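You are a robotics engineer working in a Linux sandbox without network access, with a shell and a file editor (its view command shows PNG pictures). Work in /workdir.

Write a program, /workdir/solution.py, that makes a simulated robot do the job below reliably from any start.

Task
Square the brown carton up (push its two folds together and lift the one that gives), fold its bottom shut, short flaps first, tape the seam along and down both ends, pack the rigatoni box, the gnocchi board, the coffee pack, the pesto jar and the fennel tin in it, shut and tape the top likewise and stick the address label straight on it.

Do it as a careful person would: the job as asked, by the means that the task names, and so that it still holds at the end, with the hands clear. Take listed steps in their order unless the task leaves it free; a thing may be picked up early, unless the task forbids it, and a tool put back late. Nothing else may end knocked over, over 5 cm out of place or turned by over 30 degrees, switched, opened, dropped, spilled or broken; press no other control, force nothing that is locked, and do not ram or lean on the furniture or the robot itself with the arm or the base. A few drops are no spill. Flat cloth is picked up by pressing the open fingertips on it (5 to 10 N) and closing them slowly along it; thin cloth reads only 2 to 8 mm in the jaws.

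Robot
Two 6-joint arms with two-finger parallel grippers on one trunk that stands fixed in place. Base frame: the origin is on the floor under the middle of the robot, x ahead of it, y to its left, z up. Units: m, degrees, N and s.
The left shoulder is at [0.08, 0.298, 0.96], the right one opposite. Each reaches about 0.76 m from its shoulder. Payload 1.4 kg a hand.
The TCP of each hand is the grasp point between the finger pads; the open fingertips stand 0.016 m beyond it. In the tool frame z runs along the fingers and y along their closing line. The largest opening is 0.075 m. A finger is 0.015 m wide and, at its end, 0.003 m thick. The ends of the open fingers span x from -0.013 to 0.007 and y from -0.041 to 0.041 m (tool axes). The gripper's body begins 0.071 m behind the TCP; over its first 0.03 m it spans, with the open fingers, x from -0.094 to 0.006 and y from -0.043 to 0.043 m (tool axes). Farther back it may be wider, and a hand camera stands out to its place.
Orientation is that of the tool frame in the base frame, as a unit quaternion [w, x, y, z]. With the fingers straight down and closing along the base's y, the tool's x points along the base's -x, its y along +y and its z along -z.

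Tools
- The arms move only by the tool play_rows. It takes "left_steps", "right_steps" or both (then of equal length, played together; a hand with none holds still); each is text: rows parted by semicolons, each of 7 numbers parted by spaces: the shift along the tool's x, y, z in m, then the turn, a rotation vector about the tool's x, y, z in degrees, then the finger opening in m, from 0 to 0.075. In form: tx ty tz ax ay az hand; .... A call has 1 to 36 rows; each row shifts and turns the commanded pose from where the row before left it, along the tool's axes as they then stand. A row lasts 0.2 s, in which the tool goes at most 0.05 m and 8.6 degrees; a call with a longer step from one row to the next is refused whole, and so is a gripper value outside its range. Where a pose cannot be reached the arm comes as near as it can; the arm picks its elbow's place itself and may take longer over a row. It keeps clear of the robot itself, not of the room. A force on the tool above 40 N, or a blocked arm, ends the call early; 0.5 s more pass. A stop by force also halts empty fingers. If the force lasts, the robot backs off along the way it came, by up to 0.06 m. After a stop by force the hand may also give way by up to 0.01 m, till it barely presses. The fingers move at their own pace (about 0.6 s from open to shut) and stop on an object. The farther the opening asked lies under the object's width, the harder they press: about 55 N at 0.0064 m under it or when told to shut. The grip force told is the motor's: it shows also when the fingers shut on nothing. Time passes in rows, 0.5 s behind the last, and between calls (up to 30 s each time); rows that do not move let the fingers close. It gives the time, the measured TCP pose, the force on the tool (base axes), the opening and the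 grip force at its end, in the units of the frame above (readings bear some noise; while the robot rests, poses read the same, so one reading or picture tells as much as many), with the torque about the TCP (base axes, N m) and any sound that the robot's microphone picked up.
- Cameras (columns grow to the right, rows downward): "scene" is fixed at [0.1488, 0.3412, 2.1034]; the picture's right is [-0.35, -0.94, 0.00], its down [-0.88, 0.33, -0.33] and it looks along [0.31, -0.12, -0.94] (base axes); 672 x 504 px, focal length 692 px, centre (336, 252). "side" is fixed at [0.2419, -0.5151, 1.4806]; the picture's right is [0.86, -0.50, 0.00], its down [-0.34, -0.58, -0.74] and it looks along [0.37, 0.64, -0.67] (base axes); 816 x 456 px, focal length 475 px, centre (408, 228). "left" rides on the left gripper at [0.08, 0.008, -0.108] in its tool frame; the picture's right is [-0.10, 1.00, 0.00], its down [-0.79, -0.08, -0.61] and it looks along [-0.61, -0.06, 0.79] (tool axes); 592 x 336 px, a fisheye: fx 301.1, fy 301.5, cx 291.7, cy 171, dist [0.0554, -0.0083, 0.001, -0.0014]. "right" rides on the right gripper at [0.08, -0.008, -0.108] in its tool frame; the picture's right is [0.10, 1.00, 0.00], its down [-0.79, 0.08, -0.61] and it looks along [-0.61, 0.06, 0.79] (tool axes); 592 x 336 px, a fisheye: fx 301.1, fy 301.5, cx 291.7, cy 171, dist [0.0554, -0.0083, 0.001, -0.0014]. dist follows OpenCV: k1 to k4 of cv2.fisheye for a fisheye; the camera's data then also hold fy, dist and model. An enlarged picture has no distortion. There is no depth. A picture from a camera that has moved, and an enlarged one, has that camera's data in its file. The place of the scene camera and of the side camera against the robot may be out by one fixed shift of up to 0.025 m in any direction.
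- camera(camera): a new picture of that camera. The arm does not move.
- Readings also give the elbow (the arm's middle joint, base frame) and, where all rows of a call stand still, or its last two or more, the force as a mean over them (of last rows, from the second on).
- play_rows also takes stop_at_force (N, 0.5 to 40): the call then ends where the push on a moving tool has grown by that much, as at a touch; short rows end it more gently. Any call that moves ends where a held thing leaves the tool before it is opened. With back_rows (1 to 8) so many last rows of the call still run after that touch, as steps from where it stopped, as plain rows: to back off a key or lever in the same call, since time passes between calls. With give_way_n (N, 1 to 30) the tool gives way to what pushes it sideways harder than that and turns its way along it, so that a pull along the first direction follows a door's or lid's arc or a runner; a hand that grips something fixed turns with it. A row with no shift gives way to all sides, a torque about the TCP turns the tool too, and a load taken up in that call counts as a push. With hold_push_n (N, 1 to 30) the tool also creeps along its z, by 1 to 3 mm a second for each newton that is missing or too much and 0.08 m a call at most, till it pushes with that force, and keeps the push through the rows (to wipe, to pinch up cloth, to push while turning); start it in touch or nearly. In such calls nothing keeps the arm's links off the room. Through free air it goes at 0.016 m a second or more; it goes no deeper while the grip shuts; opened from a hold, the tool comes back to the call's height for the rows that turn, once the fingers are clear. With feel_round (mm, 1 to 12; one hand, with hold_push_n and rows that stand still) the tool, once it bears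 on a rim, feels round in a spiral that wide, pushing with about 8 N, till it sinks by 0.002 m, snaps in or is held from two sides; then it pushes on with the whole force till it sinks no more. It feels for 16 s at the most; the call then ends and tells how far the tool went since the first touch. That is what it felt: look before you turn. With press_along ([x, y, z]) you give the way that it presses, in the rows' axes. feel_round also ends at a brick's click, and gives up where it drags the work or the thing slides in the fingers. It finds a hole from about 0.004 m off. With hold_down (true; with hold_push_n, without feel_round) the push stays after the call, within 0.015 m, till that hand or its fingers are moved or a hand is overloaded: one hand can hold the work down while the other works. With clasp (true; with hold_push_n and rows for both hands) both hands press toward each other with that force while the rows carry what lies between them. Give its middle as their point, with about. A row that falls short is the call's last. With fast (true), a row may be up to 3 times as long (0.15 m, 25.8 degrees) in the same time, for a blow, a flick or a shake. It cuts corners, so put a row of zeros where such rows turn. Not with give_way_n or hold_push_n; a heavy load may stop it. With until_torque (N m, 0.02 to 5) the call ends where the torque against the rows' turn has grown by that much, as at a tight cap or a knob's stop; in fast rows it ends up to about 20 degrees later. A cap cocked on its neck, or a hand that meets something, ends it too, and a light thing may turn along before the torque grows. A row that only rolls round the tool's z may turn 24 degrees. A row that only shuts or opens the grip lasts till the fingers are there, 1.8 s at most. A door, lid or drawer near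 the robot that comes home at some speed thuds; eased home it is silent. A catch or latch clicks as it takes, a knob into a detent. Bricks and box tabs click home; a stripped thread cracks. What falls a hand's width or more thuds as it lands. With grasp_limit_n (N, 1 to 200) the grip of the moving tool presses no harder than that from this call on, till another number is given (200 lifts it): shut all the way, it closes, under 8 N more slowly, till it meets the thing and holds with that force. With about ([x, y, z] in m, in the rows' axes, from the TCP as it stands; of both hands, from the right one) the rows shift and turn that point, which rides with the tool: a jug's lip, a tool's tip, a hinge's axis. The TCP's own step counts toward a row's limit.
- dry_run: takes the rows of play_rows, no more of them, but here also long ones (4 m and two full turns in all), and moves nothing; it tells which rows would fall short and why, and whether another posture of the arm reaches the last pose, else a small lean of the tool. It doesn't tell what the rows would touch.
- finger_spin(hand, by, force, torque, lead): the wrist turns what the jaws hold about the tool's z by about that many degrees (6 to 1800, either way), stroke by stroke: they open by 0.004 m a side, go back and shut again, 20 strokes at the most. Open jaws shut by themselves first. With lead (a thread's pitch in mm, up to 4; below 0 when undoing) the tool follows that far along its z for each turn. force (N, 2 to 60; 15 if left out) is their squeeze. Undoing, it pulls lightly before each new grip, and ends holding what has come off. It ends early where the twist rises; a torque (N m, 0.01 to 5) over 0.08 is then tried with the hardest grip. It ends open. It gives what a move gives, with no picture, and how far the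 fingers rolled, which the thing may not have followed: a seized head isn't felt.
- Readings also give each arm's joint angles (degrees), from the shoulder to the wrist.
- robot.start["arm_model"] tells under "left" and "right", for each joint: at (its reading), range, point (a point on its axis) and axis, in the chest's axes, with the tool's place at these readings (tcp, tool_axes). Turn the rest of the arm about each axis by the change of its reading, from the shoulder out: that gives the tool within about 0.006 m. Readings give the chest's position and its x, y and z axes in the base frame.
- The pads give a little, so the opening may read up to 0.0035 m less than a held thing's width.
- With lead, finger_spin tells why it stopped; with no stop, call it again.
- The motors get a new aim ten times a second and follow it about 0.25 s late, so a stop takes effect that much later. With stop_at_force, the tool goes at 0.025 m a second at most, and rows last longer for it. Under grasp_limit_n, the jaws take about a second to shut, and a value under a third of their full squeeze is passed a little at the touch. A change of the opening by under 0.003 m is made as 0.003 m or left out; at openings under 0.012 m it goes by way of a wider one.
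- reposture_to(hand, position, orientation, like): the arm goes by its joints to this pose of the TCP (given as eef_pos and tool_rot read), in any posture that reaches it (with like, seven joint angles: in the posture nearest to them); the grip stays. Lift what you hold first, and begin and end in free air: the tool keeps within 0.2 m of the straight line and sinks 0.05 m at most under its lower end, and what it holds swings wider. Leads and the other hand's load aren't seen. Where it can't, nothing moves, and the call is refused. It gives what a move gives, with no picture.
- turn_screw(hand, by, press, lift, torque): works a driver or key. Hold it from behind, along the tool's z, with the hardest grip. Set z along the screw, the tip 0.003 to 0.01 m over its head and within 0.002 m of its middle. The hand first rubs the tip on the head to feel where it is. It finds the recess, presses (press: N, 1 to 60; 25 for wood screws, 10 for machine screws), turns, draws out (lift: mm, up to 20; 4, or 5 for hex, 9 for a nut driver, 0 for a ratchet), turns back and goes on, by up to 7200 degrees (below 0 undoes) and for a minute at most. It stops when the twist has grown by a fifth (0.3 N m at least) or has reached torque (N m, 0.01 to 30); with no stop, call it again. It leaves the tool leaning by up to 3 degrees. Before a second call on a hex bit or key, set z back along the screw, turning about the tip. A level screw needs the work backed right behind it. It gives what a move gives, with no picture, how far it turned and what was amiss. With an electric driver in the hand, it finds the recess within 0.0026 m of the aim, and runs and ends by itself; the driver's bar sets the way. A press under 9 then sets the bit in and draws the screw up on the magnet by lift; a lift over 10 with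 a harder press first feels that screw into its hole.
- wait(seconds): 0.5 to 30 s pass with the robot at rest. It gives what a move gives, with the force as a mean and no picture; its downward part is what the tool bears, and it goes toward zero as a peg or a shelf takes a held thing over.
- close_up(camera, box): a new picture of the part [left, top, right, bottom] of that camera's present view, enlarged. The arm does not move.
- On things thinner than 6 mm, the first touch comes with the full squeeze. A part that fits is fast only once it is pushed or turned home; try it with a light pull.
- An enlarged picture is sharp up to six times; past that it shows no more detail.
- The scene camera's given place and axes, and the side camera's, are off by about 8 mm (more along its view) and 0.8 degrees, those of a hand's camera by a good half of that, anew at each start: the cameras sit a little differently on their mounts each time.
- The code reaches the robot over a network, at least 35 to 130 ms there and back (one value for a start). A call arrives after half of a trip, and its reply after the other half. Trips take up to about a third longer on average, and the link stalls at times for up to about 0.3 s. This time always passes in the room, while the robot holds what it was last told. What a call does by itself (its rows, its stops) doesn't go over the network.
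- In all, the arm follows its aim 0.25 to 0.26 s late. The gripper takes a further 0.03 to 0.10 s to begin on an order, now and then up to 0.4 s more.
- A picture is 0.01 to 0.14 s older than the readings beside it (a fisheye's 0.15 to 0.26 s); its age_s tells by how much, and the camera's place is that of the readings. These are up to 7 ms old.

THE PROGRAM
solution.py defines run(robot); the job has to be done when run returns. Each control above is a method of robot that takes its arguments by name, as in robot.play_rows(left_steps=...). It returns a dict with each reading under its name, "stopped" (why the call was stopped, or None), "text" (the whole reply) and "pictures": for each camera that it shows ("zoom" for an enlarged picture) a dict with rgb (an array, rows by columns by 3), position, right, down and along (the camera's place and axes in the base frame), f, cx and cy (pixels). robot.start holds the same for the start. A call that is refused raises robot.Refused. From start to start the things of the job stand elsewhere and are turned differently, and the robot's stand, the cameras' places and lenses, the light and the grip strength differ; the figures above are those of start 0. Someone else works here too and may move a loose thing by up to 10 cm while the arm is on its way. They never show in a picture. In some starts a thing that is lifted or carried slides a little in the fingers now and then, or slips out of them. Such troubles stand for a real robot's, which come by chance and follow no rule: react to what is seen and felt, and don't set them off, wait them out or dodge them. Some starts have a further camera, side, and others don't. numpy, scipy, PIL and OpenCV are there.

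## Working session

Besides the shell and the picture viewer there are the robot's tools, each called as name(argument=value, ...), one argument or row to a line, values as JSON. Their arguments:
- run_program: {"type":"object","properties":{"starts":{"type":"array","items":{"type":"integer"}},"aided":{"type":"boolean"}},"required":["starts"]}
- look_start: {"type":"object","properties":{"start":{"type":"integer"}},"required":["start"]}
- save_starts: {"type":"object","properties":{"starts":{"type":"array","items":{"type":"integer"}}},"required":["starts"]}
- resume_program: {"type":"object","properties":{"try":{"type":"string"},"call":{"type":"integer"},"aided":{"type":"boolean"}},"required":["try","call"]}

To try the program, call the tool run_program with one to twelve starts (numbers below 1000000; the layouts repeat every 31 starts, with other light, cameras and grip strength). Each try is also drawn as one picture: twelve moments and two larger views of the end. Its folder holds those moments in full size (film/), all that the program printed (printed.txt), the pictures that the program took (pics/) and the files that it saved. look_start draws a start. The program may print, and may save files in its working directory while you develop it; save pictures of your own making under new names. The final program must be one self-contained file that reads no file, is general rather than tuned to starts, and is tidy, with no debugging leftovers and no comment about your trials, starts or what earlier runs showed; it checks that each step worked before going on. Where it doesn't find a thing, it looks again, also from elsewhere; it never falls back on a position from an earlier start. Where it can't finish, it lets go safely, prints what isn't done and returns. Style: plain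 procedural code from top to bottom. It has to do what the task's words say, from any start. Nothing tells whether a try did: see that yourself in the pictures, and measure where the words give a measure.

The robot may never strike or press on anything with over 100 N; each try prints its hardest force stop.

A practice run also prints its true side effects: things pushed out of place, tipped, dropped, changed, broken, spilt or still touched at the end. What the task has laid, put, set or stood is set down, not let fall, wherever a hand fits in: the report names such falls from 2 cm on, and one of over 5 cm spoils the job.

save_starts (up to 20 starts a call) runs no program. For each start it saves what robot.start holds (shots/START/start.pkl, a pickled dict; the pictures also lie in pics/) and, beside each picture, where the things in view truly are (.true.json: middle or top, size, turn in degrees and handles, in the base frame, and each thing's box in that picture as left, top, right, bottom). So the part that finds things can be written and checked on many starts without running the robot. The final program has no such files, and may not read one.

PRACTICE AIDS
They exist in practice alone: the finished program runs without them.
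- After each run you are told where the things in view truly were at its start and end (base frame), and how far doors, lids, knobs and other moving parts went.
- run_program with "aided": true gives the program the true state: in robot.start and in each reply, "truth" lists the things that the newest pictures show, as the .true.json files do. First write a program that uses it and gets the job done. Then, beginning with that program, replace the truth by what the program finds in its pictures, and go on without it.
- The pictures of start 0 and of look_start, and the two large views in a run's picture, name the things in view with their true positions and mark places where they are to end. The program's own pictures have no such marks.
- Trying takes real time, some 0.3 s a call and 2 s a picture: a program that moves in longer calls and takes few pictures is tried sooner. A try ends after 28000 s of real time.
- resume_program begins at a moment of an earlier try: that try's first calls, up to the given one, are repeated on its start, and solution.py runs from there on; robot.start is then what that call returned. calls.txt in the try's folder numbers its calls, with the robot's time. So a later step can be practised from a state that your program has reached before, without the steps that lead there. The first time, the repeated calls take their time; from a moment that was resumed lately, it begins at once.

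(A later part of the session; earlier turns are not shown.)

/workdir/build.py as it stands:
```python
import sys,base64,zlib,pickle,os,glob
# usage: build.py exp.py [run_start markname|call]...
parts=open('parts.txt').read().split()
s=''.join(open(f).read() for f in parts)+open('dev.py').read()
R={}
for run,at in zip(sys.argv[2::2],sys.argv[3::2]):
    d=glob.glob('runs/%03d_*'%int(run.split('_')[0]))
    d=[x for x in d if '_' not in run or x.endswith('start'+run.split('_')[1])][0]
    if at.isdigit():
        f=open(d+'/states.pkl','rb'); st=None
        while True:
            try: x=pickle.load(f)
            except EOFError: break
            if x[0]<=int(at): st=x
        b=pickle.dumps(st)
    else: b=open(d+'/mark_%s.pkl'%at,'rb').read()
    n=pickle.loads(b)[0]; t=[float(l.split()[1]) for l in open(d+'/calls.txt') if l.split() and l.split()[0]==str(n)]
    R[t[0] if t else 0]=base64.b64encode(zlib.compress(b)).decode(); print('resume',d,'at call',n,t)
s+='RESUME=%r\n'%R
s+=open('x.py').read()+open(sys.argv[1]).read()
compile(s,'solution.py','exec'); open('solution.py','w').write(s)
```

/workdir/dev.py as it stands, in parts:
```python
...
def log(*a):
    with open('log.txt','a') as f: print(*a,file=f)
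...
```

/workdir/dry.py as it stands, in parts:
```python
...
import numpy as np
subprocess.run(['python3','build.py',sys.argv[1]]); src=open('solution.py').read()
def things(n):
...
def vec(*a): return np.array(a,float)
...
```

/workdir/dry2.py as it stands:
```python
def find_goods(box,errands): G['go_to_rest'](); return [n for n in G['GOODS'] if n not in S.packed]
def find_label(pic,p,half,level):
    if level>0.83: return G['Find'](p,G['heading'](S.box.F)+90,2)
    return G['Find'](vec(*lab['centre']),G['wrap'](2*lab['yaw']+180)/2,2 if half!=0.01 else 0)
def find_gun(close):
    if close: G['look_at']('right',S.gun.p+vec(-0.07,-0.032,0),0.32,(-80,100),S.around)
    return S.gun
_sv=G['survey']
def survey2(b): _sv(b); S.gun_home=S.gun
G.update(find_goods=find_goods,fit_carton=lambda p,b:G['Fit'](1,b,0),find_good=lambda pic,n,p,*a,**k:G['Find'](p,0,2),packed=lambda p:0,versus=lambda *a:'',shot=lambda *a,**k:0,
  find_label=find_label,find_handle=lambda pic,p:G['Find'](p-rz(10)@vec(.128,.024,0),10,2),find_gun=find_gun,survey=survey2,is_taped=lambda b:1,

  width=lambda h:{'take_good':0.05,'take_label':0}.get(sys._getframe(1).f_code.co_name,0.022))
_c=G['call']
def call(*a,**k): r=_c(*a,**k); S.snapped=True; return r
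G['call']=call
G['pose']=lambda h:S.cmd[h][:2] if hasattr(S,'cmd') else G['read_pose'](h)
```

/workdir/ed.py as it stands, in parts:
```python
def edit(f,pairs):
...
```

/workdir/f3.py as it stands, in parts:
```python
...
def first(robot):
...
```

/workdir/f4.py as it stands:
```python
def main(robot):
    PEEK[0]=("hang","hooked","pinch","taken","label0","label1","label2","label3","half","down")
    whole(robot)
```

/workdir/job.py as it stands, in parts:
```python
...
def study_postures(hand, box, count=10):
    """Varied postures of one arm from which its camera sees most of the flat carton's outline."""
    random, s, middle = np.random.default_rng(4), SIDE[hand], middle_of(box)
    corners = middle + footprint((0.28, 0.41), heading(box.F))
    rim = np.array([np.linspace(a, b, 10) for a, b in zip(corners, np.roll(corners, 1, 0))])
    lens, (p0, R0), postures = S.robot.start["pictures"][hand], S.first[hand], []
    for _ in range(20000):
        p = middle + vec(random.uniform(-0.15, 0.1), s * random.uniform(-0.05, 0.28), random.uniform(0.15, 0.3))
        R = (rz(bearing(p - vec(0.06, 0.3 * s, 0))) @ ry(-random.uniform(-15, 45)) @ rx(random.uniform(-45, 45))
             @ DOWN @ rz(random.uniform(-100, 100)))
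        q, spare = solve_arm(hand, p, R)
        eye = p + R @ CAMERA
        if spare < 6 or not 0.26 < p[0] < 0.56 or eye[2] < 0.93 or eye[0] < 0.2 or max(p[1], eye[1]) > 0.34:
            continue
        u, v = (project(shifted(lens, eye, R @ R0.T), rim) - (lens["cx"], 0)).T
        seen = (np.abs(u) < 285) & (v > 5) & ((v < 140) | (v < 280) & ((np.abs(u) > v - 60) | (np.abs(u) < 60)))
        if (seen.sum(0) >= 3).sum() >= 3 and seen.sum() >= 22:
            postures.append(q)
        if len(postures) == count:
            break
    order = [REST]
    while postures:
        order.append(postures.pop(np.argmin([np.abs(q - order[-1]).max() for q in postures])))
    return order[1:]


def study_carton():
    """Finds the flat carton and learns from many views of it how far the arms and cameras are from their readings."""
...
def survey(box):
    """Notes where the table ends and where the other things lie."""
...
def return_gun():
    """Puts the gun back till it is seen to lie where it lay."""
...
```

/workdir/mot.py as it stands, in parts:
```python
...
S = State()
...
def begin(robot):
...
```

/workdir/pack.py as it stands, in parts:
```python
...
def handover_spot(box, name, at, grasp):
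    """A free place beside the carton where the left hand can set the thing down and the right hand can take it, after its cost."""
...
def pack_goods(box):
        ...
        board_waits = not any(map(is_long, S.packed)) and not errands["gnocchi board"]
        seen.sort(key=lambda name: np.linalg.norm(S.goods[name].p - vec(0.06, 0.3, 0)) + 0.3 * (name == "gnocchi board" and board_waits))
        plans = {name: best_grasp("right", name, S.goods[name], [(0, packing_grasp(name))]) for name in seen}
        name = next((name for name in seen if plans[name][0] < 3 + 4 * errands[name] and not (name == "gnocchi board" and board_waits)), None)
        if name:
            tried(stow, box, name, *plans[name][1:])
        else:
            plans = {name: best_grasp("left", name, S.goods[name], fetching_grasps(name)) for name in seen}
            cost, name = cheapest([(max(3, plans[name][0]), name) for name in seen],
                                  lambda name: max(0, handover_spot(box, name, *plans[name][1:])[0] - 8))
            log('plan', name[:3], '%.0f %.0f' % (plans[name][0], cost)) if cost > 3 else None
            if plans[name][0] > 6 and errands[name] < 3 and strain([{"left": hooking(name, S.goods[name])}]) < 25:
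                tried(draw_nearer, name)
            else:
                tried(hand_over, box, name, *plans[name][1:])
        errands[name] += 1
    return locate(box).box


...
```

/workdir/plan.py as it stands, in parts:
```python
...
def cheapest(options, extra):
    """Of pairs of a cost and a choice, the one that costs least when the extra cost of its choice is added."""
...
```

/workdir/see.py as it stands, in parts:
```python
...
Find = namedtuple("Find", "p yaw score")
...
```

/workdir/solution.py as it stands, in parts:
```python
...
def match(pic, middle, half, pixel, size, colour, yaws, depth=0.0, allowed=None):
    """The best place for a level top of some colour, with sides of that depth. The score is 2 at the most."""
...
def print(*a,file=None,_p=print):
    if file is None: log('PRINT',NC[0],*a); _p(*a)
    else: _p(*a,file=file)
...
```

```bash
cd /workdir && sed -i "s/find_good=lambda pic,n,p,\*a,\*\*k:G\['Find'\](p,0,2)/find_good=lambda pic,n,p,*a,**k:G['Find'](p,min(S.goods.values(),key=lambda g:np.linalg.norm(g.p-p)).yaw,2)/" dry2.py && cat > g4.py <<'E'
def main(robot):
    begin(robot); box=study_carton(); survey(box); real=S.gun_home; fg=find_gun
    for dx,yaw in ((0.2,136),(0,-50),(0.05,170),(0,60)):
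        seq=[Find(real.p+vec(dx,0.05,0),yaw,2),Find(real.p+vec(-0.06,0,0),yaw,2),real]
        globals()['find_gun']=lambda c:seq.pop(0) if len(seq)>1 else seq[0]
        S.gun_taken=True; return_gun(); log('at',dx,yaw,S.gun_taken)
E
export OMP_NUM_THREADS=1 OPENBLAS_NUM_THREADS=1; python3 dry.py g4.py 27 | cut -c1-150 | tail -32; python3 dry.py f4.py 0 27 2>&1 | cut -c1-400
grep -n "log(\|peek(\|mark(\|inspect(\|S\.box\|traceback\|versus(\|print(" kin.py mot.py see.py plan.py job.py pack.py | cut -c1-170
```

```text
back [200.  50.] 126.0
back [-60.   0.] 126.0
handle 2.00 [0. 0.] -126.0 0
back [0. 0.] 0.0
at 0.2 136 False
back [ 0. 50.] -60.0
handle 2.00 [0. 0.] 60.0 0
back [-60.   0.] -60.0
handle 2.00 [0. 0.] 60.0 0
back [0. 0.] 0.0
at 0 -50 False
back [50. 50.] 160.0
back [-60.   0.] 160.0
handle 2.00 [0. 0.] -160.0 0
back [0. 0.] 0.0
at 0.05 170 False
back [ 0. 50.] 50.0
handle 2.00 [0. 0.] -50.0 0
back [-60.   0.] 50.0
handle 2.00 [0. 0.] -50.0 0
back [0. 0.] 0.0
at 0 60 False
EASED right 21 lay_gun_down [ 0.75 -0.47  1.1 ] [-13.  62.  14.  98.  90.  -9.] 58deg 0mm
END 75 247.4

Traceback (most recent call last):
  File "/workdir/dry.py", line 10, in <module>
    D="/tmp/dry%d"%os.getpid(); os.makedirs(D); os.chdir(D)
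                                ~~~~~~~~~~~^^^
FileExistsError: [Errno 17] File exists: '/tmp/dry9441'
see.py:269:def footprint(size, yaw):
see.py:288:    a, b, strength = edge_field(cv2.GaussianBlur(np.log(rgb + 15), (0, 0), 0.7))
see.py:294:        top = footprint(size, yaw)
see.py:321:    colours = np.log(rgb + 15)
see.py:389:    colours = np.log(sample(cv2.GaussianBlur(pic["rgb"], (0, 0), 1), project(pic, P)) + 10)
job.py:66:        print("Stopped:", why)
job.py:74:    corners = middle + footprint((0.28, 0.41), heading(box.F))
job.py:133:        log('gun %.2f %.2f %.0f' % (hub.score, handle.score, 1000 * np.linalg.norm(hub_of(handle).p - hub.p)))
job.py:152:        far = (at.p + footprint(S.shapes[name].size, at.yaw)).max(0)[:2] + 0.035
job.py:162:    log(versus(name, found, 1), 'toppled' * (shape is not GOODS[name])) if versus(name, found, 1) else None
job.py:206:    log('seek', name[:3], '%.2f' % hint.score)
job.py:215:            log('faint %.2f %.2f' % (found.score, backing), aimed)
job.py:292:    peek('slid')
job.py:298:    base, corners, blocks = base_of(box), middle_of(box) + footprint((0.28, 0.41), heading(box.F)), loose_blocks()
job.py:314:    log('room %.0f %.0f' % (cramped(box), cost), shift, along)
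job.py:328:    log('low', low)
job.py:344:    peek('eighty')
job.py:367:    peek('cage')
job.py:371:    peek('ninety')
job.py:374:    peek('hundred')
job.py:379:    peek('over')
job.py:443:    peek('shifted')
job.py:475:    peek('clasp')
job.py:480:    peek('hang')
job.py:574:    peek('spread')
job.py:591:    peek('bent')
job.py:600:    peek('in')
job.py:604:    peek('lean')
job.py:608:    peek('open')
job.py:610:    peek('out')
job.py:641:    peek('far')
job.py:646:    peek('near')
job.py:651:    peek('free')
job.py:717:    peek('dragged', c=end)
job.py:732:    log('handle %.2f' % seen.score, ((seen.p - gun.p) @ rz(yaw) * 1000)[:2].round(0), wrap(seen.yaw - yaw), held - yaw)
job.py:772:            log('back', ((S.gun.p - S.gun_home.p) * 1000)[:2].round(0), wrap(S.gun.yaw - S.gun_home.yaw))
job.py:778:    print("Not done: the tape gun does not lie as it lay.")
job.py:833:        log('edge %.0f' % (1000 * (roller_along(box) + END)), *['MUTE'] * ("rip" not in S.heard))
job.py:851:    peek('wall')
job.py:855:    log('up', ((contact("right") - on(box, 0, slid - END, 0)) @ box.F * 1000).round(0))
job.py:858:    log('on', ((contact("right") - on(box, 0, slid - END, 0)) @ box.F * 1000).round(0))
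job.py:862:    log('sunk %.0f' % (1000 * sunk))
job.py:874:            log('further', along)
job.py:883:        log('over', ((contact("right") - on(box, 0, END, 0)) @ box.F * 1000).round(0))
job.py:886:    peek('over')
job.py:890:    log('far wall', ((contact("right") - on(box, 0, END, 0)) @ box.F * 1000).round(0))
job.py:893:    peek('down')
job.py:901:    peek('half')
job.py:905:    log('end', ((contact("right") - on(box, 0, 0.111, TOP)) @ box.F * 1000).round(0))
job.py:906:    peek('top')
job.py:923:    log('cut', slope, '%.0f' % (1000 * (wall - END)))
job.py:936:    log('marks', *[(100 * m).round().astype(int) for m in (np.sort(top)[:3], *ends)])
job.py:946:        mark('turn%d' % bool(S.packed))
job.py:956:                print("Not sure: the tape holds, but it is not seen all along the seam and down both ends.")
pack.py:120:    log(hand[0], name[:3], '%.1f/%.0f/%.0f' % (seen.score, 1000 * along, 1000 * across))
pack.py:173:    peek('hooked', c=at.p, half=0.2)
pack.py:189:    log('in', ((pose("right")[0] - end.p) * 1000).round(0))
pack.py:221:            log('plan', name[:3], '%.0f %.0f' % (plans[name][0], cost)) if cost > 3 else None
pack.py:271:        log('label', versus('address label', found))
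pack.py:285:    log('still %.2f %.0f' % (seen.score, 1000 * np.linalg.norm(seen.p - S.label.p)))
pack.py:290:    log('label w', width("right"))
pack.py:291:    peek('pinch', c=S.label.p, half=0.2)
pack.py:297:    log('left %.2f' % left.score)
pack.py:298:    peek('taken', c=S.label.p, half=0.25)
pack.py:313:    peek('label0', c=at.p, half=0.2)
pack.py:315:    peek('label1', c=at.p, half=0.2)
pack.py:319:    peek('label2', c=at.p, half=0.2)
pack.py:321:    peek('label3', c=at.p, half=0.2)
pack.py:332:        mark('label')
pack.py:337:    inspect(box, 'end')
pack.py:340:    log('stuck %.2f' % found.score, ((found.p - at.p) @ box.F * 1000).round(0), '%.1f' % wrap(found.yaw - at.yaw))
pack.py:353:            S.box = box
pack.py:354:            mark('s%d' % (9 - len(steps)))
pack.py:358:        print("Not done (%s): %s." % (why, ", ".join(name for name, _ in steps)))
pack.py:359:        log(*[f.name for f in traceback.extract_tb(why.__traceback__)][1:5])
```

```bash
cd /workdir && rm -rf /tmp/dry[0-9]*; sed -i 's/os.makedirs(D)/os.makedirs(D,exist_ok=True)/' dry.py; cat > tidy.py <<'E'
import re,ast,sys
HEAD='''"""Sets a carton up, tapes its bottom, packs five goods in it, tapes its top and labels it."""
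'''
s=HEAD+''.join(open(f).read() for f in open('parts.txt').read().split())
s='\n'.join(l for l in s.split('\n') if not re.match(r'\s*(log|peek|mark|inspect)\(|\s*S\.box = box',l))
s=re.sub(r'\n{4,}','\n\n\n',s).rstrip('\n')+'\n'
tree=ast.parse(s)
loads={n.id for n in ast.walk(tree) if isinstance(n,ast.Name) and isinstance(n.ctx,ast.Load)}
for n in tree.body:
    names=[n.name] if isinstance(n,(ast.FunctionDef,ast.ClassDef)) else [x.id for x in ast.walk(n) if isinstance(x,ast.Name) and isinstance(x.ctx,ast.Store)] if isinstance(n,ast.Assign) else []
    for k in names:
        if k not in loads and k!='run': print('unused',k)
    if isinstance(n,ast.FunctionDef):
        L={x.id for x in ast.walk(n) if isinstance(x,ast.Name) and isinstance(x.ctx,ast.Load)}
        W={x.id for x in ast.walk(n) if isinstance(x,ast.Name) and isinstance(x.ctx,ast.Store)}|{a.arg for a in ast.walk(n) if isinstance(a,ast.arg)}
        if W-L-{'_'}: print('unused in',n.name,W-L-{'_'})
A=[n for n in ast.walk(tree) if isinstance(n,ast.Attribute) and isinstance(n.value,ast.Name) and n.value.id=='S']
print('S unread',{n.attr for n in A if isinstance(n.ctx,ast.Store)}-{n.attr for n in A if isinstance(n.ctx,ast.Load)})
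import builtins
defined={x.id for x in ast.walk(tree) if isinstance(x,ast.Name) and isinstance(x.ctx,ast.Store)}|{x.name for x in ast.walk(tree) if isinstance(x,(ast.FunctionDef,ast.ClassDef,ast.ExceptHandler))}|{a.arg for a in ast.walk(tree) if isinstance(a,ast.arg)}|{(a.asname or a.name) for a in ast.walk(tree) if isinstance(a,ast.alias)}|set(dir(builtins))
print('undefined',loads-defined, 'lines',s.count('\n'),'longest',max(map(len,s.split('\n'))))
open(sys.argv[1] if len(sys.argv)>1 else 'solution.py','w').write(s)
E
python3 tidy.py /tmp/tidy_solution.py; export OMP_NUM_THREADS=1 OPENBLAS_NUM_THREADS=1;  python3 dry.py f4.py 0 27 2>&1 | cut -c1-400
```

```text
unused in study_postures {'p0'}
unused in pack_goods {'cost'}
unused in labelling_spot {'box'}
S unread set()
undefined set() lines 2170 longest 159
0 41,-3/0 41,-2/0 41,-4/0 44,-4/0 42,-4/0 42,-12/50 45,-8/0 44,-7/0 43,-17/0 42,-6/0 45,-11/50 41,-4/-15 | r:tried 23/0 r:roll_up 16/0 l:cut_tape 16/0 l:tried 16/0 70 42 [-0.1  0.   0. ] 0 low 0 end [ 0.  0. -0.] end [ 0.  0. -0.] 
27 38,-8/0 38,-7/0 38,-8/0 42,-4/0 42,-12/50 45,-8/0 44,-7/0 43,-17/0 42,-6/0 45,-11/50 46,7/-15 | r:tried 23/0 l:cut_tape 16/0 l:tried 16/0 55 39 [-0.08 -0.02 -6.  ] 0 low 0 end [ 0.  0. -0.] end [ 0.  0. -0.] 
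```

```bash
cd /workdir && cat > /tmp/e.py <<'E'
from ed import edit
edit('job.py',[('lens, (p0, R0), postures = S.robot.start["pictures"][hand], S.first[hand], []','lens, R0, postures = S.robot.start["pictures"][hand], S.first[hand][1], []')])
edit('pack.py',[(('            cost, name = cheapest([(max(3','            if plans[name][0] > 6 and'),
'''            name = cheapest([(max(3, plans[name][0]), name) for name in seen],
                            lambda name: max(0, handover_spot(box, name, *plans[name][1:])[0] - 8))[1]
            log('plan', name[:3], '%.0f' % plans[name][0]) if plans[name][0] > 3 else None
''')])
E
python3 /tmp/e.py; python3 tidy.py /tmp/tidy_solution.py; export OMP_NUM_THREADS=1 OPENBLAS_NUM_THREADS=1;  python3 dry.py f4.py 7 30 2>&1 | cut -c1-300; python3 build.py f4.py; mkdir -p bak8; cp kin.py mot.py see.py plan.py job.py pack.py bak8/; tail -5 solution.py
```

```text
unused in labelling_spot {'box'}
S unread set()
undefined set() lines 2170 longest 159
7 41,-14/0 41,-13/0 41,-14/0 42,-4/0 42,-12/50 45,-8/0 44,-7/0 43,-17/0 42,-6/0 46,-12/50 46,-4/-15 | r:tried 23/0 l:cut_tape 16/0 l:tried 16/0 45 35 [ 0.    0.06 11.  ] 0 cof 59 low 0 end [ 0.  0. -0.] end [ 0.  0. -0.] 
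30 45,-2/-18 45,-1/-18 44,-4/-18 44,-7/0 42,-4/0 40,-11/50 44,-8/0 44,-7/0 43,-17/0 42,-6/0 45,-2/50 47,3/-15 | l:break_cr 14/0 l:tried 32/0 l:swing_wa 18/0 l:cut_tape 32/0 105 53 [-0.02  0.02 18.  ] 0 fen 4 pes 96 pes 30 low 0 end [ 0.  0. -0.] end [ 0.  0. -0.] 
    report(); log('END',NC[0],S.last['time_s'])
RESUME={}
def main(robot):
    PEEK[0]=("hang","hooked","pinch","taken","label0","label1","label2","label3","half","down")
    whole(robot)
```

run_program(
  starts=[75,86,89,80,82,83,85,87,88,91,64,100],
  aided=true,
)

```text
start 75: the program ran to its end; ended at 1120 s after 581 calls; force stops 0; side effects: none; picture: runs/071_start75/film.png
truly, at the start (base frame, m): brown carton middle [0.474, -0.026, 0.742], turned -79.0 degrees; rigatoni box middle [0.342, 0.191, 0.761], turned -87.0 degrees; brown carton inside top [0.425, -0.035, 0.828], turned -79.0 degrees; gnocchi board middle [0.484, 0.462, 0.748], turned -173.0 degrees; coffee pack middle [0.616, 0.366, 0.76], turned 24.0 degrees; pesto jar middle [0.569, 0.206, 0.766], turned -112.0 degrees; fennel tin middle [0.399, 0.363, 0.76], turned 102.0 degrees; address label middle [0.763, -0.204, 0.815], turned -67.0 degrees; brown carton front bottom flap middle [0.377, -0.044, 0.742], turned to 0.0 degrees (shut 90.0, open 0.0); brown carton left bottom flap middle [0.374, -0.008, 0.749], turned to 0.0 degrees (shut 90.0, open 0.0); brown carton back bottom flap middle [0.408, -0.211, 0.752], turned to 0.0 degrees (shut 90.0, open 0.0); brown carton left wall middle [0.468, 0.009, 0.749], turned to 2.0 degrees (shut 90.0, open 0.0); brown carton right bottom flap middle [0.418, -0.244, 0.745], turned to -0.0 degrees (shut 90.0, open 0.0); brown carton back wall middle [0.505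, -0.193, 0.752], turned to 178.0 degrees (shut 90.0, open 0.0); brown carton right wall middle [0.512, -0.227, 0.745], turned to 2.0 degrees (shut 90.0, open 0.0); brown carton left top flap middle [0.561, 0.026, 0.749], turned to 0.0 degrees (shut 90.0, open 0.0)
truly, at the end (base frame, m): brown carton middle [0.533, -0.051, 0.797], turned -104.0 degrees; rigatoni box middle [0.493, -0.064, 0.768], turned -107.0 degrees; brown carton inside top [0.449, -0.03, 0.748], turned -104.0 degrees; gnocchi board middle [0.422, -0.048, 0.755], turned 77.0 degrees; coffee pack middle [0.421, -0.05, 0.784], turned -104.0 degrees; pesto jar middle [0.444, 0.047, 0.774], turned -55.0 degrees; fennel tin middle [0.51, 0.025, 0.767], turned 117.0 degrees; address label middle [0.491, -0.036, 0.855], turned -13.0 degrees; brown carton right top flap middle [0.429, -0.107, 0.849], turned to 89.9 degrees (shut 90.0, open 0.0); brown carton right wall middle [0.419, -0.149, 0.797], turned to 88.9 degrees (shut 90.0, open 0.0); brown carton back top flap middle [0.406, -0.022, 0.853], turned to 90.2 degrees (shut 90.0, open 0.0); brown carton back wall middle [0.364, -0.012, 0.797], turned to 91.1 degrees (shut 90.0, open 0.0); red tape gun middle [0.438, -0.407, 0.769], turned 13.0 degrees; brown carton left top flap middle [0.469, 0.045, 0.849], turned to 89.9 degrees (shut 90.0, open 0.0); brown carton right bottom flap middle [0.429, -0.107, 0.745], turned to 89.7 degrees (shut 90.0, open 0.0); brown carton left wall middle [0.478, 0.087, 0.797], turned to 88.9 degrees (shut 90.0, open 0.0)
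truly, parts that move: brown carton front bottom flap turns from 90 (shut) to 0 (open) degrees: 0 at the start, -1.2 to 90.3 on the way, 90 at the end; brown carton left bottom flap turns from 90 (shut) to 0 (open) degrees: 0 at the start, 0 to 117.7 on the way, 89.7 at the end; brown carton back bottom flap turns from 90 (shut) to 0 (open) degrees: 0 at the start, -1.6 to 90.3 on the way, 90 at the end; brown carton left wall turns from 90 (shut) to 0 (open) degrees: 2 at the start, 2 to 135 on the way, 88.9 at the end; brown carton right bottom flap turns from 90 (shut) to 0 (open) degrees: -0 at the start, -0 to 120.8 on the way, 89.7 at the end; brown carton back wall turns from 90 (shut) to 0 (open) degrees: 178 at the start, 45 to 178 on the way, 91.1 at the end; brown carton right wall turns from 90 (shut) to 0 (open) degrees: 2 at the start, 2 to 135 on the way, 88.9 at the end; brown carton left top flap turns from 90 (shut) to 0 (open) degrees: 0 at the start, -0.5 to 117.4 on the way, 89.9 at the end

start 86: the program ran to its end; ended at 1675 s after 860 calls; force stops 0; side effects: pp carton left is still touched; picture: runs/071_start86/film.png
truly, at the start (base frame, m): brown carton middle [0.336, -0.022, 0.742], turned -95.0 degrees; rigatoni box middle [0.288, 0.162, 0.761], turned 180.0 degrees; brown carton inside top [0.286, -0.018, 0.828], turned -95.0 degrees; gnocchi board middle [0.227, 0.324, 0.748], turned 111.0 degrees; coffee pack middle [0.508, 0.192, 0.76], turned -92.0 degrees; pesto jar middle [0.487, 0.321, 0.766], turned 31.0 degrees; fennel tin middle [0.337, 0.309, 0.76], turned -9.0 degrees; address label middle [0.566, -0.269, 0.815], turned -75.0 degrees; brown carton left bottom flap middle [0.244, 0.021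, 0.749], turned to 0.0 degrees (shut 90.0, open 0.0); brown carton front bottom flap middle [0.237, -0.013, 0.742], turned to 0.0 degrees (shut 90.0, open 0.0); brown carton left wall middle [0.339, 0.013, 0.749], turned to 2.0 degrees (shut 90.0, open 0.0); brown carton back bottom flap middle [0.222, -0.182, 0.752], turned to 0.0 degrees (shut 90.0, open 0.0); brown carton back wall middle [0.32, -0.191, 0.752], turned to 178.0 degrees (shut 90.0, open 0.0); brown carton left top flap middle [0.433, 0.004, 0.749], turned to 0.0 degrees (shut 90.0, open 0.0); brown carton front top flap middle [0.434, -0.031, 0.742], turned to 0.0 degrees (shut 90.0, open 0.0); brown carton back top flap middle [0.419, -0.2, 0.752], turned to 0.0 degrees (shut 90.0, open 0.0)
truly, at the end (base frame, m): brown carton middle [0.371, 0.183, 0.797], turned -74.0 degrees; rigatoni box middle [0.346, 0.119, 0.768], turned 110.0 degrees; brown carton inside top [0.288, 0.159, 0.748], turned -74.0 degrees; gnocchi board middle [0.278, 0.095, 0.755], turned -71.0 degrees; coffee pack middle [0.279, 0.079, 0.784], turned -73.0 degrees; pesto jar middle [0.238, 0.17, 0.772], turned 135.0 degrees; fennel tin middle [0.307, 0.201, 0.767], turned 63.0 degrees; address label middle [0.566, -0.269, 0.815], turned -75.0 degrees; brown carton left wall middle [0.254, 0.275, 0.797], turned to 89.5 degrees (shut 90.0, open 0.0); brown carton left top flap middle [0.266, 0.234, 0.849], turned to 89.8 degrees (shut 90.0, open 0.0); brown carton left bottom flap middle [0.266, 0.234, 0.745], turned to 89.7 degrees (shut 90.0, open 0.0); brown carton back top flap middle [0.246, 0.146, 0.853], turned to 90.1 degrees (shut 90.0, open 0.0); brown carton front top flap middle [0.33, 0.171, 0.853], turned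 to 89.9 degrees (shut 90.0, open 0.0); brown carton back wall middle [0.205, 0.134, 0.797], turned to 90.5 degrees (shut 90.0, open 0.0); brown carton back bottom flap middle [0.246, 0.146, 0.742], turned to 90.0 degrees (shut 90.0, open 0.0); brown carton front bottom flap middle [0.33, 0.171, 0.742], turned to 90.0 degrees (shut 90.0, open 0.0)
truly, parts that move: brown carton left bottom flap turns from 90 (shut) to 0 (open) degrees: 0 at the start, -0.2 to 114 on the way, 89.7 at the end; brown carton front bottom flap turns from 90 (shut) to 0 (open) degrees: 0 at the start, 0 to 90.3 on the way, 90 at the end; brown carton left wall turns from 90 (shut) to 0 (open) degrees: 2 at the start, 2 to 135 on the way, 89.5 at the end; brown carton back bottom flap turns from 90 (shut) to 0 (open) degrees: 0 at the start, 0 to 90.3 on the way, 90 at the end; brown carton back wall turns from 90 (shut) to 0 (open) degrees: 178 at the start, 45 to 178 on the way, 90.5 at the end; brown carton left top flap turns from 90 (shut) to 0 (open) degrees: 0 at the start, -0.1 to 115.8 on the way, 89.8 at the end; brown carton front top flap turns from 90 (shut) to 0 (open) degrees: 0 at the start, -7.1 to 90.3 on the way, 89.9 at the end; brown carton back top flap turns from 90 (shut) to 0 (open) degrees: 0 at the start, -13.3 to 90.3 on the way, 90.1 at the end
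Stopped: the tape is not cut
Stopped: the tape is not cut
Stopped: out of reach
Stopped: out of reach
Stopped: out of reach
Stopped: out of reach
Stopped: out of reach
Stopped: out of reach
Stopped: out of reach
Stopped: out of reach
Stopped: out of reach
Not done (out of reach): taping the top, sticking the label on.
Stopped: out of reach

start 89: the program ran to its end; ended at 1150 s after 567 calls; force stops 0; side effects: none; picture: runs/071_start89/film.png
truly, at the start (base frame, m): rigatoni box middle [0.296, 0.36, 0.761], turned 91.0 degrees; brown carton inside top [0.397, 0.027, 0.828], turned -84.0 degrees; gnocchi board middle [0.637, 0.423, 0.748], turned 78.0 degrees; coffee pack middle [0.454, 0.433, 0.76], turned 168.0 degrees; pesto jar middle [0.468, 0.221, 0.766], turned 53.0 degrees; fennel tin middle [0.305, 0.22, 0.76], turned -64.0 degrees; address label middle [0.724, -0.201, 0.815], turned -115.0 degrees; brown carton front bottom flap middle [0.348, 0.022, 0.742], turned to 0.0 degrees (shut 90.0, open 0.0); brown carton left bottom flap middle [0.348, 0.057, 0.749], turned to 0.0 degrees (shut 90.0, open 0.0); brown carton back bottom flap middle [0.365, -0.147, 0.752], turned to 0.0 degrees (shut 90.0, open 0.0); brown carton right bottom flap middle [0.373, -0.181, 0.745], turned to -0.0 degrees (shut 90.0, open 0.0); brown carton left wall middle [0.442, 0.067, 0.749], turned to 2.0 degrees (shut 90.0, open 0.0); brown carton back wall middle [0.463, -0.137, 0.752], turned to 178.0 degrees (shut 90.0, open 0.0); brown carton right wall middle [0.467, -0.172, 0.745], turned to 2.0 degrees (shut 90.0, open 0.0); brown carton front top flap middle [0.544, 0.042, 0.742], turned to 0.0 degrees (shut 90.0, open 0.0); brown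 carton left top flap middle [0.537, 0.077, 0.749], turned to 0.0 degrees (shut 90.0, open 0.0)
truly, at the end (base frame, m): brown carton middle [0.512, -0.165, 0.797], turned -90.0 degrees; rigatoni box middle [0.253, 0.359, 0.761], turned 75.0 degrees; brown carton inside top [0.426, -0.165, 0.748], turned -90.0 degrees; gnocchi board middle [0.387, 0.062, 0.748], turned -20.0 degrees; coffee pack middle [0.468, -0.182, 0.766], turned 90.0 degrees; pesto jar middle [0.404, -0.099, 0.774], turned 105.0 degrees; fennel tin middle [0.472, -0.099, 0.767], turned -38.0 degrees; address label middle [0.724, -0.201, 0.815], turned -115.0 degrees; brown carton back top flap middle [0.339, -0.165, 0.896], turned to 1.0 degrees (shut 90.0, open 0.0); brown carton right top flap middle [0.426, -0.287, 0.892], turned to -0.0 degrees (shut 90.0, open 0.0); brown carton back wall middle [0.339, -0.165, 0.797], turned to 90.2 degrees (shut 90.0, open 0.0); brown carton right wall middle [0.426, -0.287, 0.797], turned to 89.8 degrees (shut 90.0, open 0.0); brown carton back bottom flap middle [0.382, -0.165, 0.742], turned to 90.2 degrees (shut 90.0, open 0.0); brown carton left top flap middle [0.425, -0.044, 0.892], turned to 1.2 degrees (shut 90.0, open 0.0); brown carton right bottom flap middle [0.426, -0.244, 0.746], turned to 89.9 degrees (shut 90.0, open 0.0); brown carton front top flap middle [0.512, -0.165, 0.896], turned to 0.9 degrees (shut 90.0, open 0.0)
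truly, parts that move: brown carton front bottom flap turns from 90 (shut) to 0 (open) degrees: 0 at the start, 0 to 90.3 on the way, 90.2 at the end; brown carton left bottom flap turns from 90 (shut) to 0 (open) degrees: 0 at the start, 0 to 117.7 on the way, 89.9 at the end; brown carton back bottom flap turns from 90 (shut) to 0 (open) degrees: 0 at the start, 0 to 90.3 on the way, 90.2 at the end; brown carton right bottom flap turns from 90 (shut) to 0 (open) degrees: -0 at the start, -0 to 118.5 on the way, 89.9 at the end; brown carton left wall turns from 90 (shut) to 0 (open) degrees: 2 at the start, 2 to 135 on the way, 89.8 at the end; brown carton back wall turns from 90 (shut) to 0 (open) degrees: 178 at the start, 45 to 178 on the way, 90.2 at the end; brown carton right wall turns from 90 (shut) to 0 (open) degrees: 2 at the start, 2 to 135 on the way, 89.8 at the end; brown carton front top flap turns from 90 (shut) to 0 (open) degrees: 0 at the start, 0 to 1.3 on the way, 0.9 at the end
Stopped: the rigatoni box is not where it was seen
Stopped: the rigatoni box is not in the jaws
Stopped: the rigatoni box is not in the jaws
Stopped: the rigatoni box is not in the jaws
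Stopped: the rigatoni box is not in the jaws
Stopped: the rigatoni box is not in the jaws
Stopped: the rigatoni box is not in the jaws
Stopped: the rigatoni box is not where it was seen
Stopped: stopped in row 7 (left hand): the arm was blocked (forearm on something outside); the commanded pose is now the measured one
Not done (stopped in row 4 (left hand): the arm was blocked; the commanded pose is now the measured one): packing, folding the top, taping the top, sticking the label on.

start 80: the program ran to its end; ended at 1169 s after 633 calls; force stops 0; side effects: none; picture: runs/071_start80/film.png
truly, at the start (base frame, m): brown carton middle [0.36, -0.045, 0.742], turned -90.0 degrees; rigatoni box middle [0.329, 0.349, 0.761], turned -4.0 degrees; brown carton inside top [0.31, -0.045, 0.828], turned -90.0 degrees; gnocchi board middle [0.406, 0.44, 0.748], turned -10.0 degrees; coffee pack middle [0.46, 0.283, 0.76], turned 2.0 degrees; pesto jar middle [0.551, 0.265, 0.766], turned -76.0 degrees; fennel tin middle [0.335, 0.117, 0.76], turned -124.0 degrees; address label middle [0.585, -0.3, 0.815], turned -90.0 degrees; brown carton left bottom flap middle [0.265, -0.01, 0.749], turned to 0.0 degrees (shut 90.0, open 0.0); brown carton front bottom flap middle [0.261, -0.045, 0.742], turned to 0.0 degrees (shut 90.0, open 0.0); brown carton left wall middle [0.36, -0.01, 0.749], turned to 2.0 degrees (shut 90.0, open 0.0); brown carton back bottom flap middle [0.261, -0.215, 0.752], turned to 0.0 degrees (shut 90.0, open 0.0); brown carton left top flap middle [0.455, -0.01, 0.749], turned to 0.0 degrees (shut 90.0, open 0.0); brown carton back wall middle [0.36, -0.215, 0.752], turned to 178.0 degrees (shut 90.0, open 0.0); brown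 carton front top flap middle [0.459, -0.045, 0.742], turned to 0.0 degrees (shut 90.0, open 0.0); brown carton back top flap middle [0.459, -0.215, 0.752], turned to 0.0 degrees (shut 90.0, open 0.0)
truly, at the end (base frame, m): brown carton middle [0.538, -0.058, 0.797], turned -104.0 degrees; rigatoni box middle [0.488, -0.077, 0.768], turned -99.0 degrees; brown carton inside top [0.454, -0.038, 0.748], turned -104.0 degrees; gnocchi board middle [0.423, -0.052, 0.794], turned -100.0 degrees; pesto jar middle [0.447, 0.035, 0.774], turned -47.0 degrees; address label middle [0.493, -0.041, 0.855], turned -14.0 degrees; brown carton right top flap middle [0.435, -0.114, 0.849], turned to 89.9 degrees (shut 90.0, open 0.0); brown carton right wall middle [0.425, -0.156, 0.797], turned to 89.7 degrees (shut 90.0, open 0.0); brown carton back top flap middle [0.411, -0.028, 0.853], turned to 90.2 degrees (shut 90.0, open 0.0); red tape gun middle [0.401, -0.455, 0.769], turned 11.0 degrees; brown carton back wall middle [0.369, -0.018, 0.797], turned to 90.3 degrees (shut 90.0, open 0.0); brown carton left top flap middle [0.472, 0.038, 0.849], turned to 89.9 degrees (shut 90.0, open 0.0); brown carton left wall middle [0.482, 0.08, 0.797], turned to 89.7 degrees (shut 90.0, open 0.0); brown carton front top flap middle [0.496, -0.048, 0.853], turned to 90.2 degrees (shut 90.0, open 0.0); brown carton back bottom flap middle [0.411, -0.028, 0.742], turned to 90.0 degrees (shut 90.0, open 0.0)
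truly, parts that move: brown carton left bottom flap turns from 90 (shut) to 0 (open) degrees: 0 at the start, 0 to 116.9 on the way, 89.7 at the end; brown carton front bottom flap turns from 90 (shut) to 0 (open) degrees: 0 at the start, 0 to 90.3 on the way, 90 at the end; brown carton left wall turns from 90 (shut) to 0 (open) degrees: 2 at the start, 2 to 135 on the way, 89.7 at the end; brown carton back bottom flap turns from 90 (shut) to 0 (open) degrees: 0 at the start, 0 to 90.3 on the way, 90 at the end; brown carton left top flap turns from 90 (shut) to 0 (open) degrees: 0 at the start, 0 to 114 on the way, 89.9 at the end; brown carton back wall turns from 90 (shut) to 0 (open) degrees: 178 at the start, 45 to 178 on the way, 90.3 at the end; brown carton front top flap turns from 90 (shut) to 0 (open) degrees: 0 at the start, -0.2 to 90.3 on the way, 90.2 at the end; brown carton back top flap turns from 90 (shut) to 0 (open) degrees: 0 at the start, -2.6 to 90.3 on the way, 90.2 at the end
Stopped: stopped in row 26 (left hand): the held thing left the tool; the commanded pose is now the measured one

start 82: the program ran to its end; ended at 1110 s after 581 calls; force stops 0; side effects: none; picture: runs/071_start82/film.png
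truly, at the start (base frame, m): brown carton middle [0.397, -0.064, 0.742], turned -87.0 degrees; rigatoni box middle [0.472, 0.361, 0.761], turned -157.0 degrees; brown carton inside top [0.347, -0.067, 0.828], turned -87.0 degrees; gnocchi board middle [0.634, 0.377, 0.748], turned 40.0 degrees; coffee pack middle [0.542, 0.191, 0.76], turned -38.0 degrees; pesto jar middle [0.416, 0.158, 0.766], turned 30.0 degrees; fennel tin middle [0.338, 0.26, 0.76], turned -136.0 degrees; address label middle [0.724, -0.283, 0.815], turned -59.0 degrees; brown carton left bottom flap middle [0.3, -0.034, 0.749], turned to 0.0 degrees (shut 90.0, open 0.0); brown carton front bottom flap middle [0.298, -0.069, 0.742], turned to 0.0 degrees (shut 90.0, open 0.0); brown carton left wall middle [0.395, -0.029, 0.749], turned to 2.0 degrees (shut 90.0, open 0.0); brown carton back bottom flap middle [0.307, -0.239, 0.752], turned to 0.0 degrees (shut 90.0, open 0.0); brown carton back wall middle [0.406, -0.234, 0.752], turned to 178.0 degrees (shut 90.0, open 0.0); brown carton right bottom flap middle [0.313, -0.274, 0.745], turned to -0.0 degrees (shut 90.0, open 0.0); brown carton left top flap middle [0.49, -0.024, 0.749], turned to 0.0 degrees (shut 90.0, open 0.0); brown carton front top flap middle [0.495, -0.059, 0.742], turned to 0.0 degrees (shut 90.0, open 0.0)
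truly, at the end (base frame, m): brown carton middle [0.54, -0.063, 0.797], turned -104.0 degrees; rigatoni box middle [0.499, -0.076, 0.768], turned 75.0 degrees; brown carton inside top [0.455, -0.042, 0.748], turned -104.0 degrees; gnocchi board middle [0.43, -0.056, 0.794], turned -105.0 degrees; coffee pack middle [0.432, -0.056, 0.766], turned -105.0 degrees; pesto jar middle [0.452, 0.026, 0.774], turned 51.0 degrees; fennel tin middle [0.528, 0.013, 0.767], turned -127.0 degrees; address label middle [0.495, -0.048, 0.855], turned -14.0 degrees; brown carton right top flap middle [0.436, -0.118, 0.849], turned to 89.9 degrees (shut 90.0, open 0.0); brown carton right wall middle [0.425, -0.16, 0.797], turned to 89.5 degrees (shut 90.0, open 0.0); brown carton back top flap middle [0.413, -0.032, 0.853], turned to 90.2 degrees (shut 90.0, open 0.0); brown carton back wall middle [0.371, -0.021, 0.797], turned to 90.5 degrees (shut 90.0, open 0.0); brown carton right bottom flap middle [0.436, -0.118, 0.745], turned to 89.7 degrees (shut 90.0, open 0.0); brown carton left top flap middle [0.475, 0.034, 0.849], turned to 89.9 degrees (shut 90.0, open 0.0); brown carton front top flap middle [0.498, -0.052, 0.853], turned to 90.2 degrees (shut 90.0, open 0.0); brown carton left wall middle [0.485, 0.076, 0.797], turned to 89.5 degrees (shut 90.0, open 0.0)
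truly, parts that move: brown carton left bottom flap turns from 90 (shut) to 0 (open) degrees: 0 at the start, 0 to 117.2 on the way, 89.7 at the end; brown carton front bottom flap turns from 90 (shut) to 0 (open) degrees: 0 at the start, 0 to 90.3 on the way, 90 at the end; brown carton left wall turns from 90 (shut) to 0 (open) degrees: 2 at the start, 2 to 135 on the way, 89.5 at the end; brown carton back bottom flap turns from 90 (shut) to 0 (open) degrees: 0 at the start, 0 to 90.3 on the way, 90 at the end; brown carton back wall turns from 90 (shut) to 0 (open) degrees: 178 at the start, 45 to 178 on the way, 90.5 at the end; brown carton right bottom flap turns from 90 (shut) to 0 (open) degrees: -0 at the start, -0 to 117.6 on the way, 89.7 at the end; brown carton left top flap turns from 90 (shut) to 0 (open) degrees: 0 at the start, 0 to 113.7 on the way, 89.9 at the end; brown carton front top flap turns from 90 (shut) to 0 (open) degrees: 0 at the start, -10.6 to 90.3 on the way, 90.2 at the end

start 83: the program ran to its end; ended at 1265 s after 662 calls; force stops 0; side effects: none; picture: runs/071_start83/film.png
truly, at the start (base frame, m): brown carton middle [0.436, -0.048, 0.742], turned -87.0 degrees; rigatoni box middle [0.373, 0.263, 0.761], turned -119.0 degrees; brown carton inside top [0.387, -0.05, 0.828], turned -87.0 degrees; gnocchi board middle [0.563, 0.336, 0.748], turned 122.0 degrees; coffee pack middle [0.486, 0.207, 0.76], turned 66.0 degrees; pesto jar middle [0.362, 0.143, 0.766], turned 112.0 degrees; fennel tin middle [0.593, 0.21, 0.76], turned -52.0 degrees; address label middle [0.71, -0.301, 0.815], turned -91.0 degrees; brown carton front bottom flap middle [0.337, -0.053, 0.742], turned to 0.0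 degrees (shut 90.0, open 0.0); brown carton left bottom flap middle [0.339, -0.018, 0.749], turned to 0.0 degrees (shut 90.0, open 0.0); brown carton back bottom flap middle [0.347, -0.223, 0.752], turned to 0.0 degrees (shut 90.0, open 0.0); brown carton left wall middle [0.434, -0.013, 0.749], turned to 2.0 degrees (shut 90.0, open 0.0); brown carton right bottom flap middle [0.353, -0.258, 0.745], turned to -0.0 degrees (shut 90.0, open 0.0); brown carton back wall middle [0.446, -0.217, 0.752], turned to 178.0 degrees (shut 90.0, open 0.0); brown carton right wall middle [0.448, -0.253, 0.745], turned to 2.0 degrees (shut 90.0, open 0.0); brown carton left top flap middle [0.529, -0.007, 0.749], turned to 0.0 degrees (shut 90.0, open 0.0)
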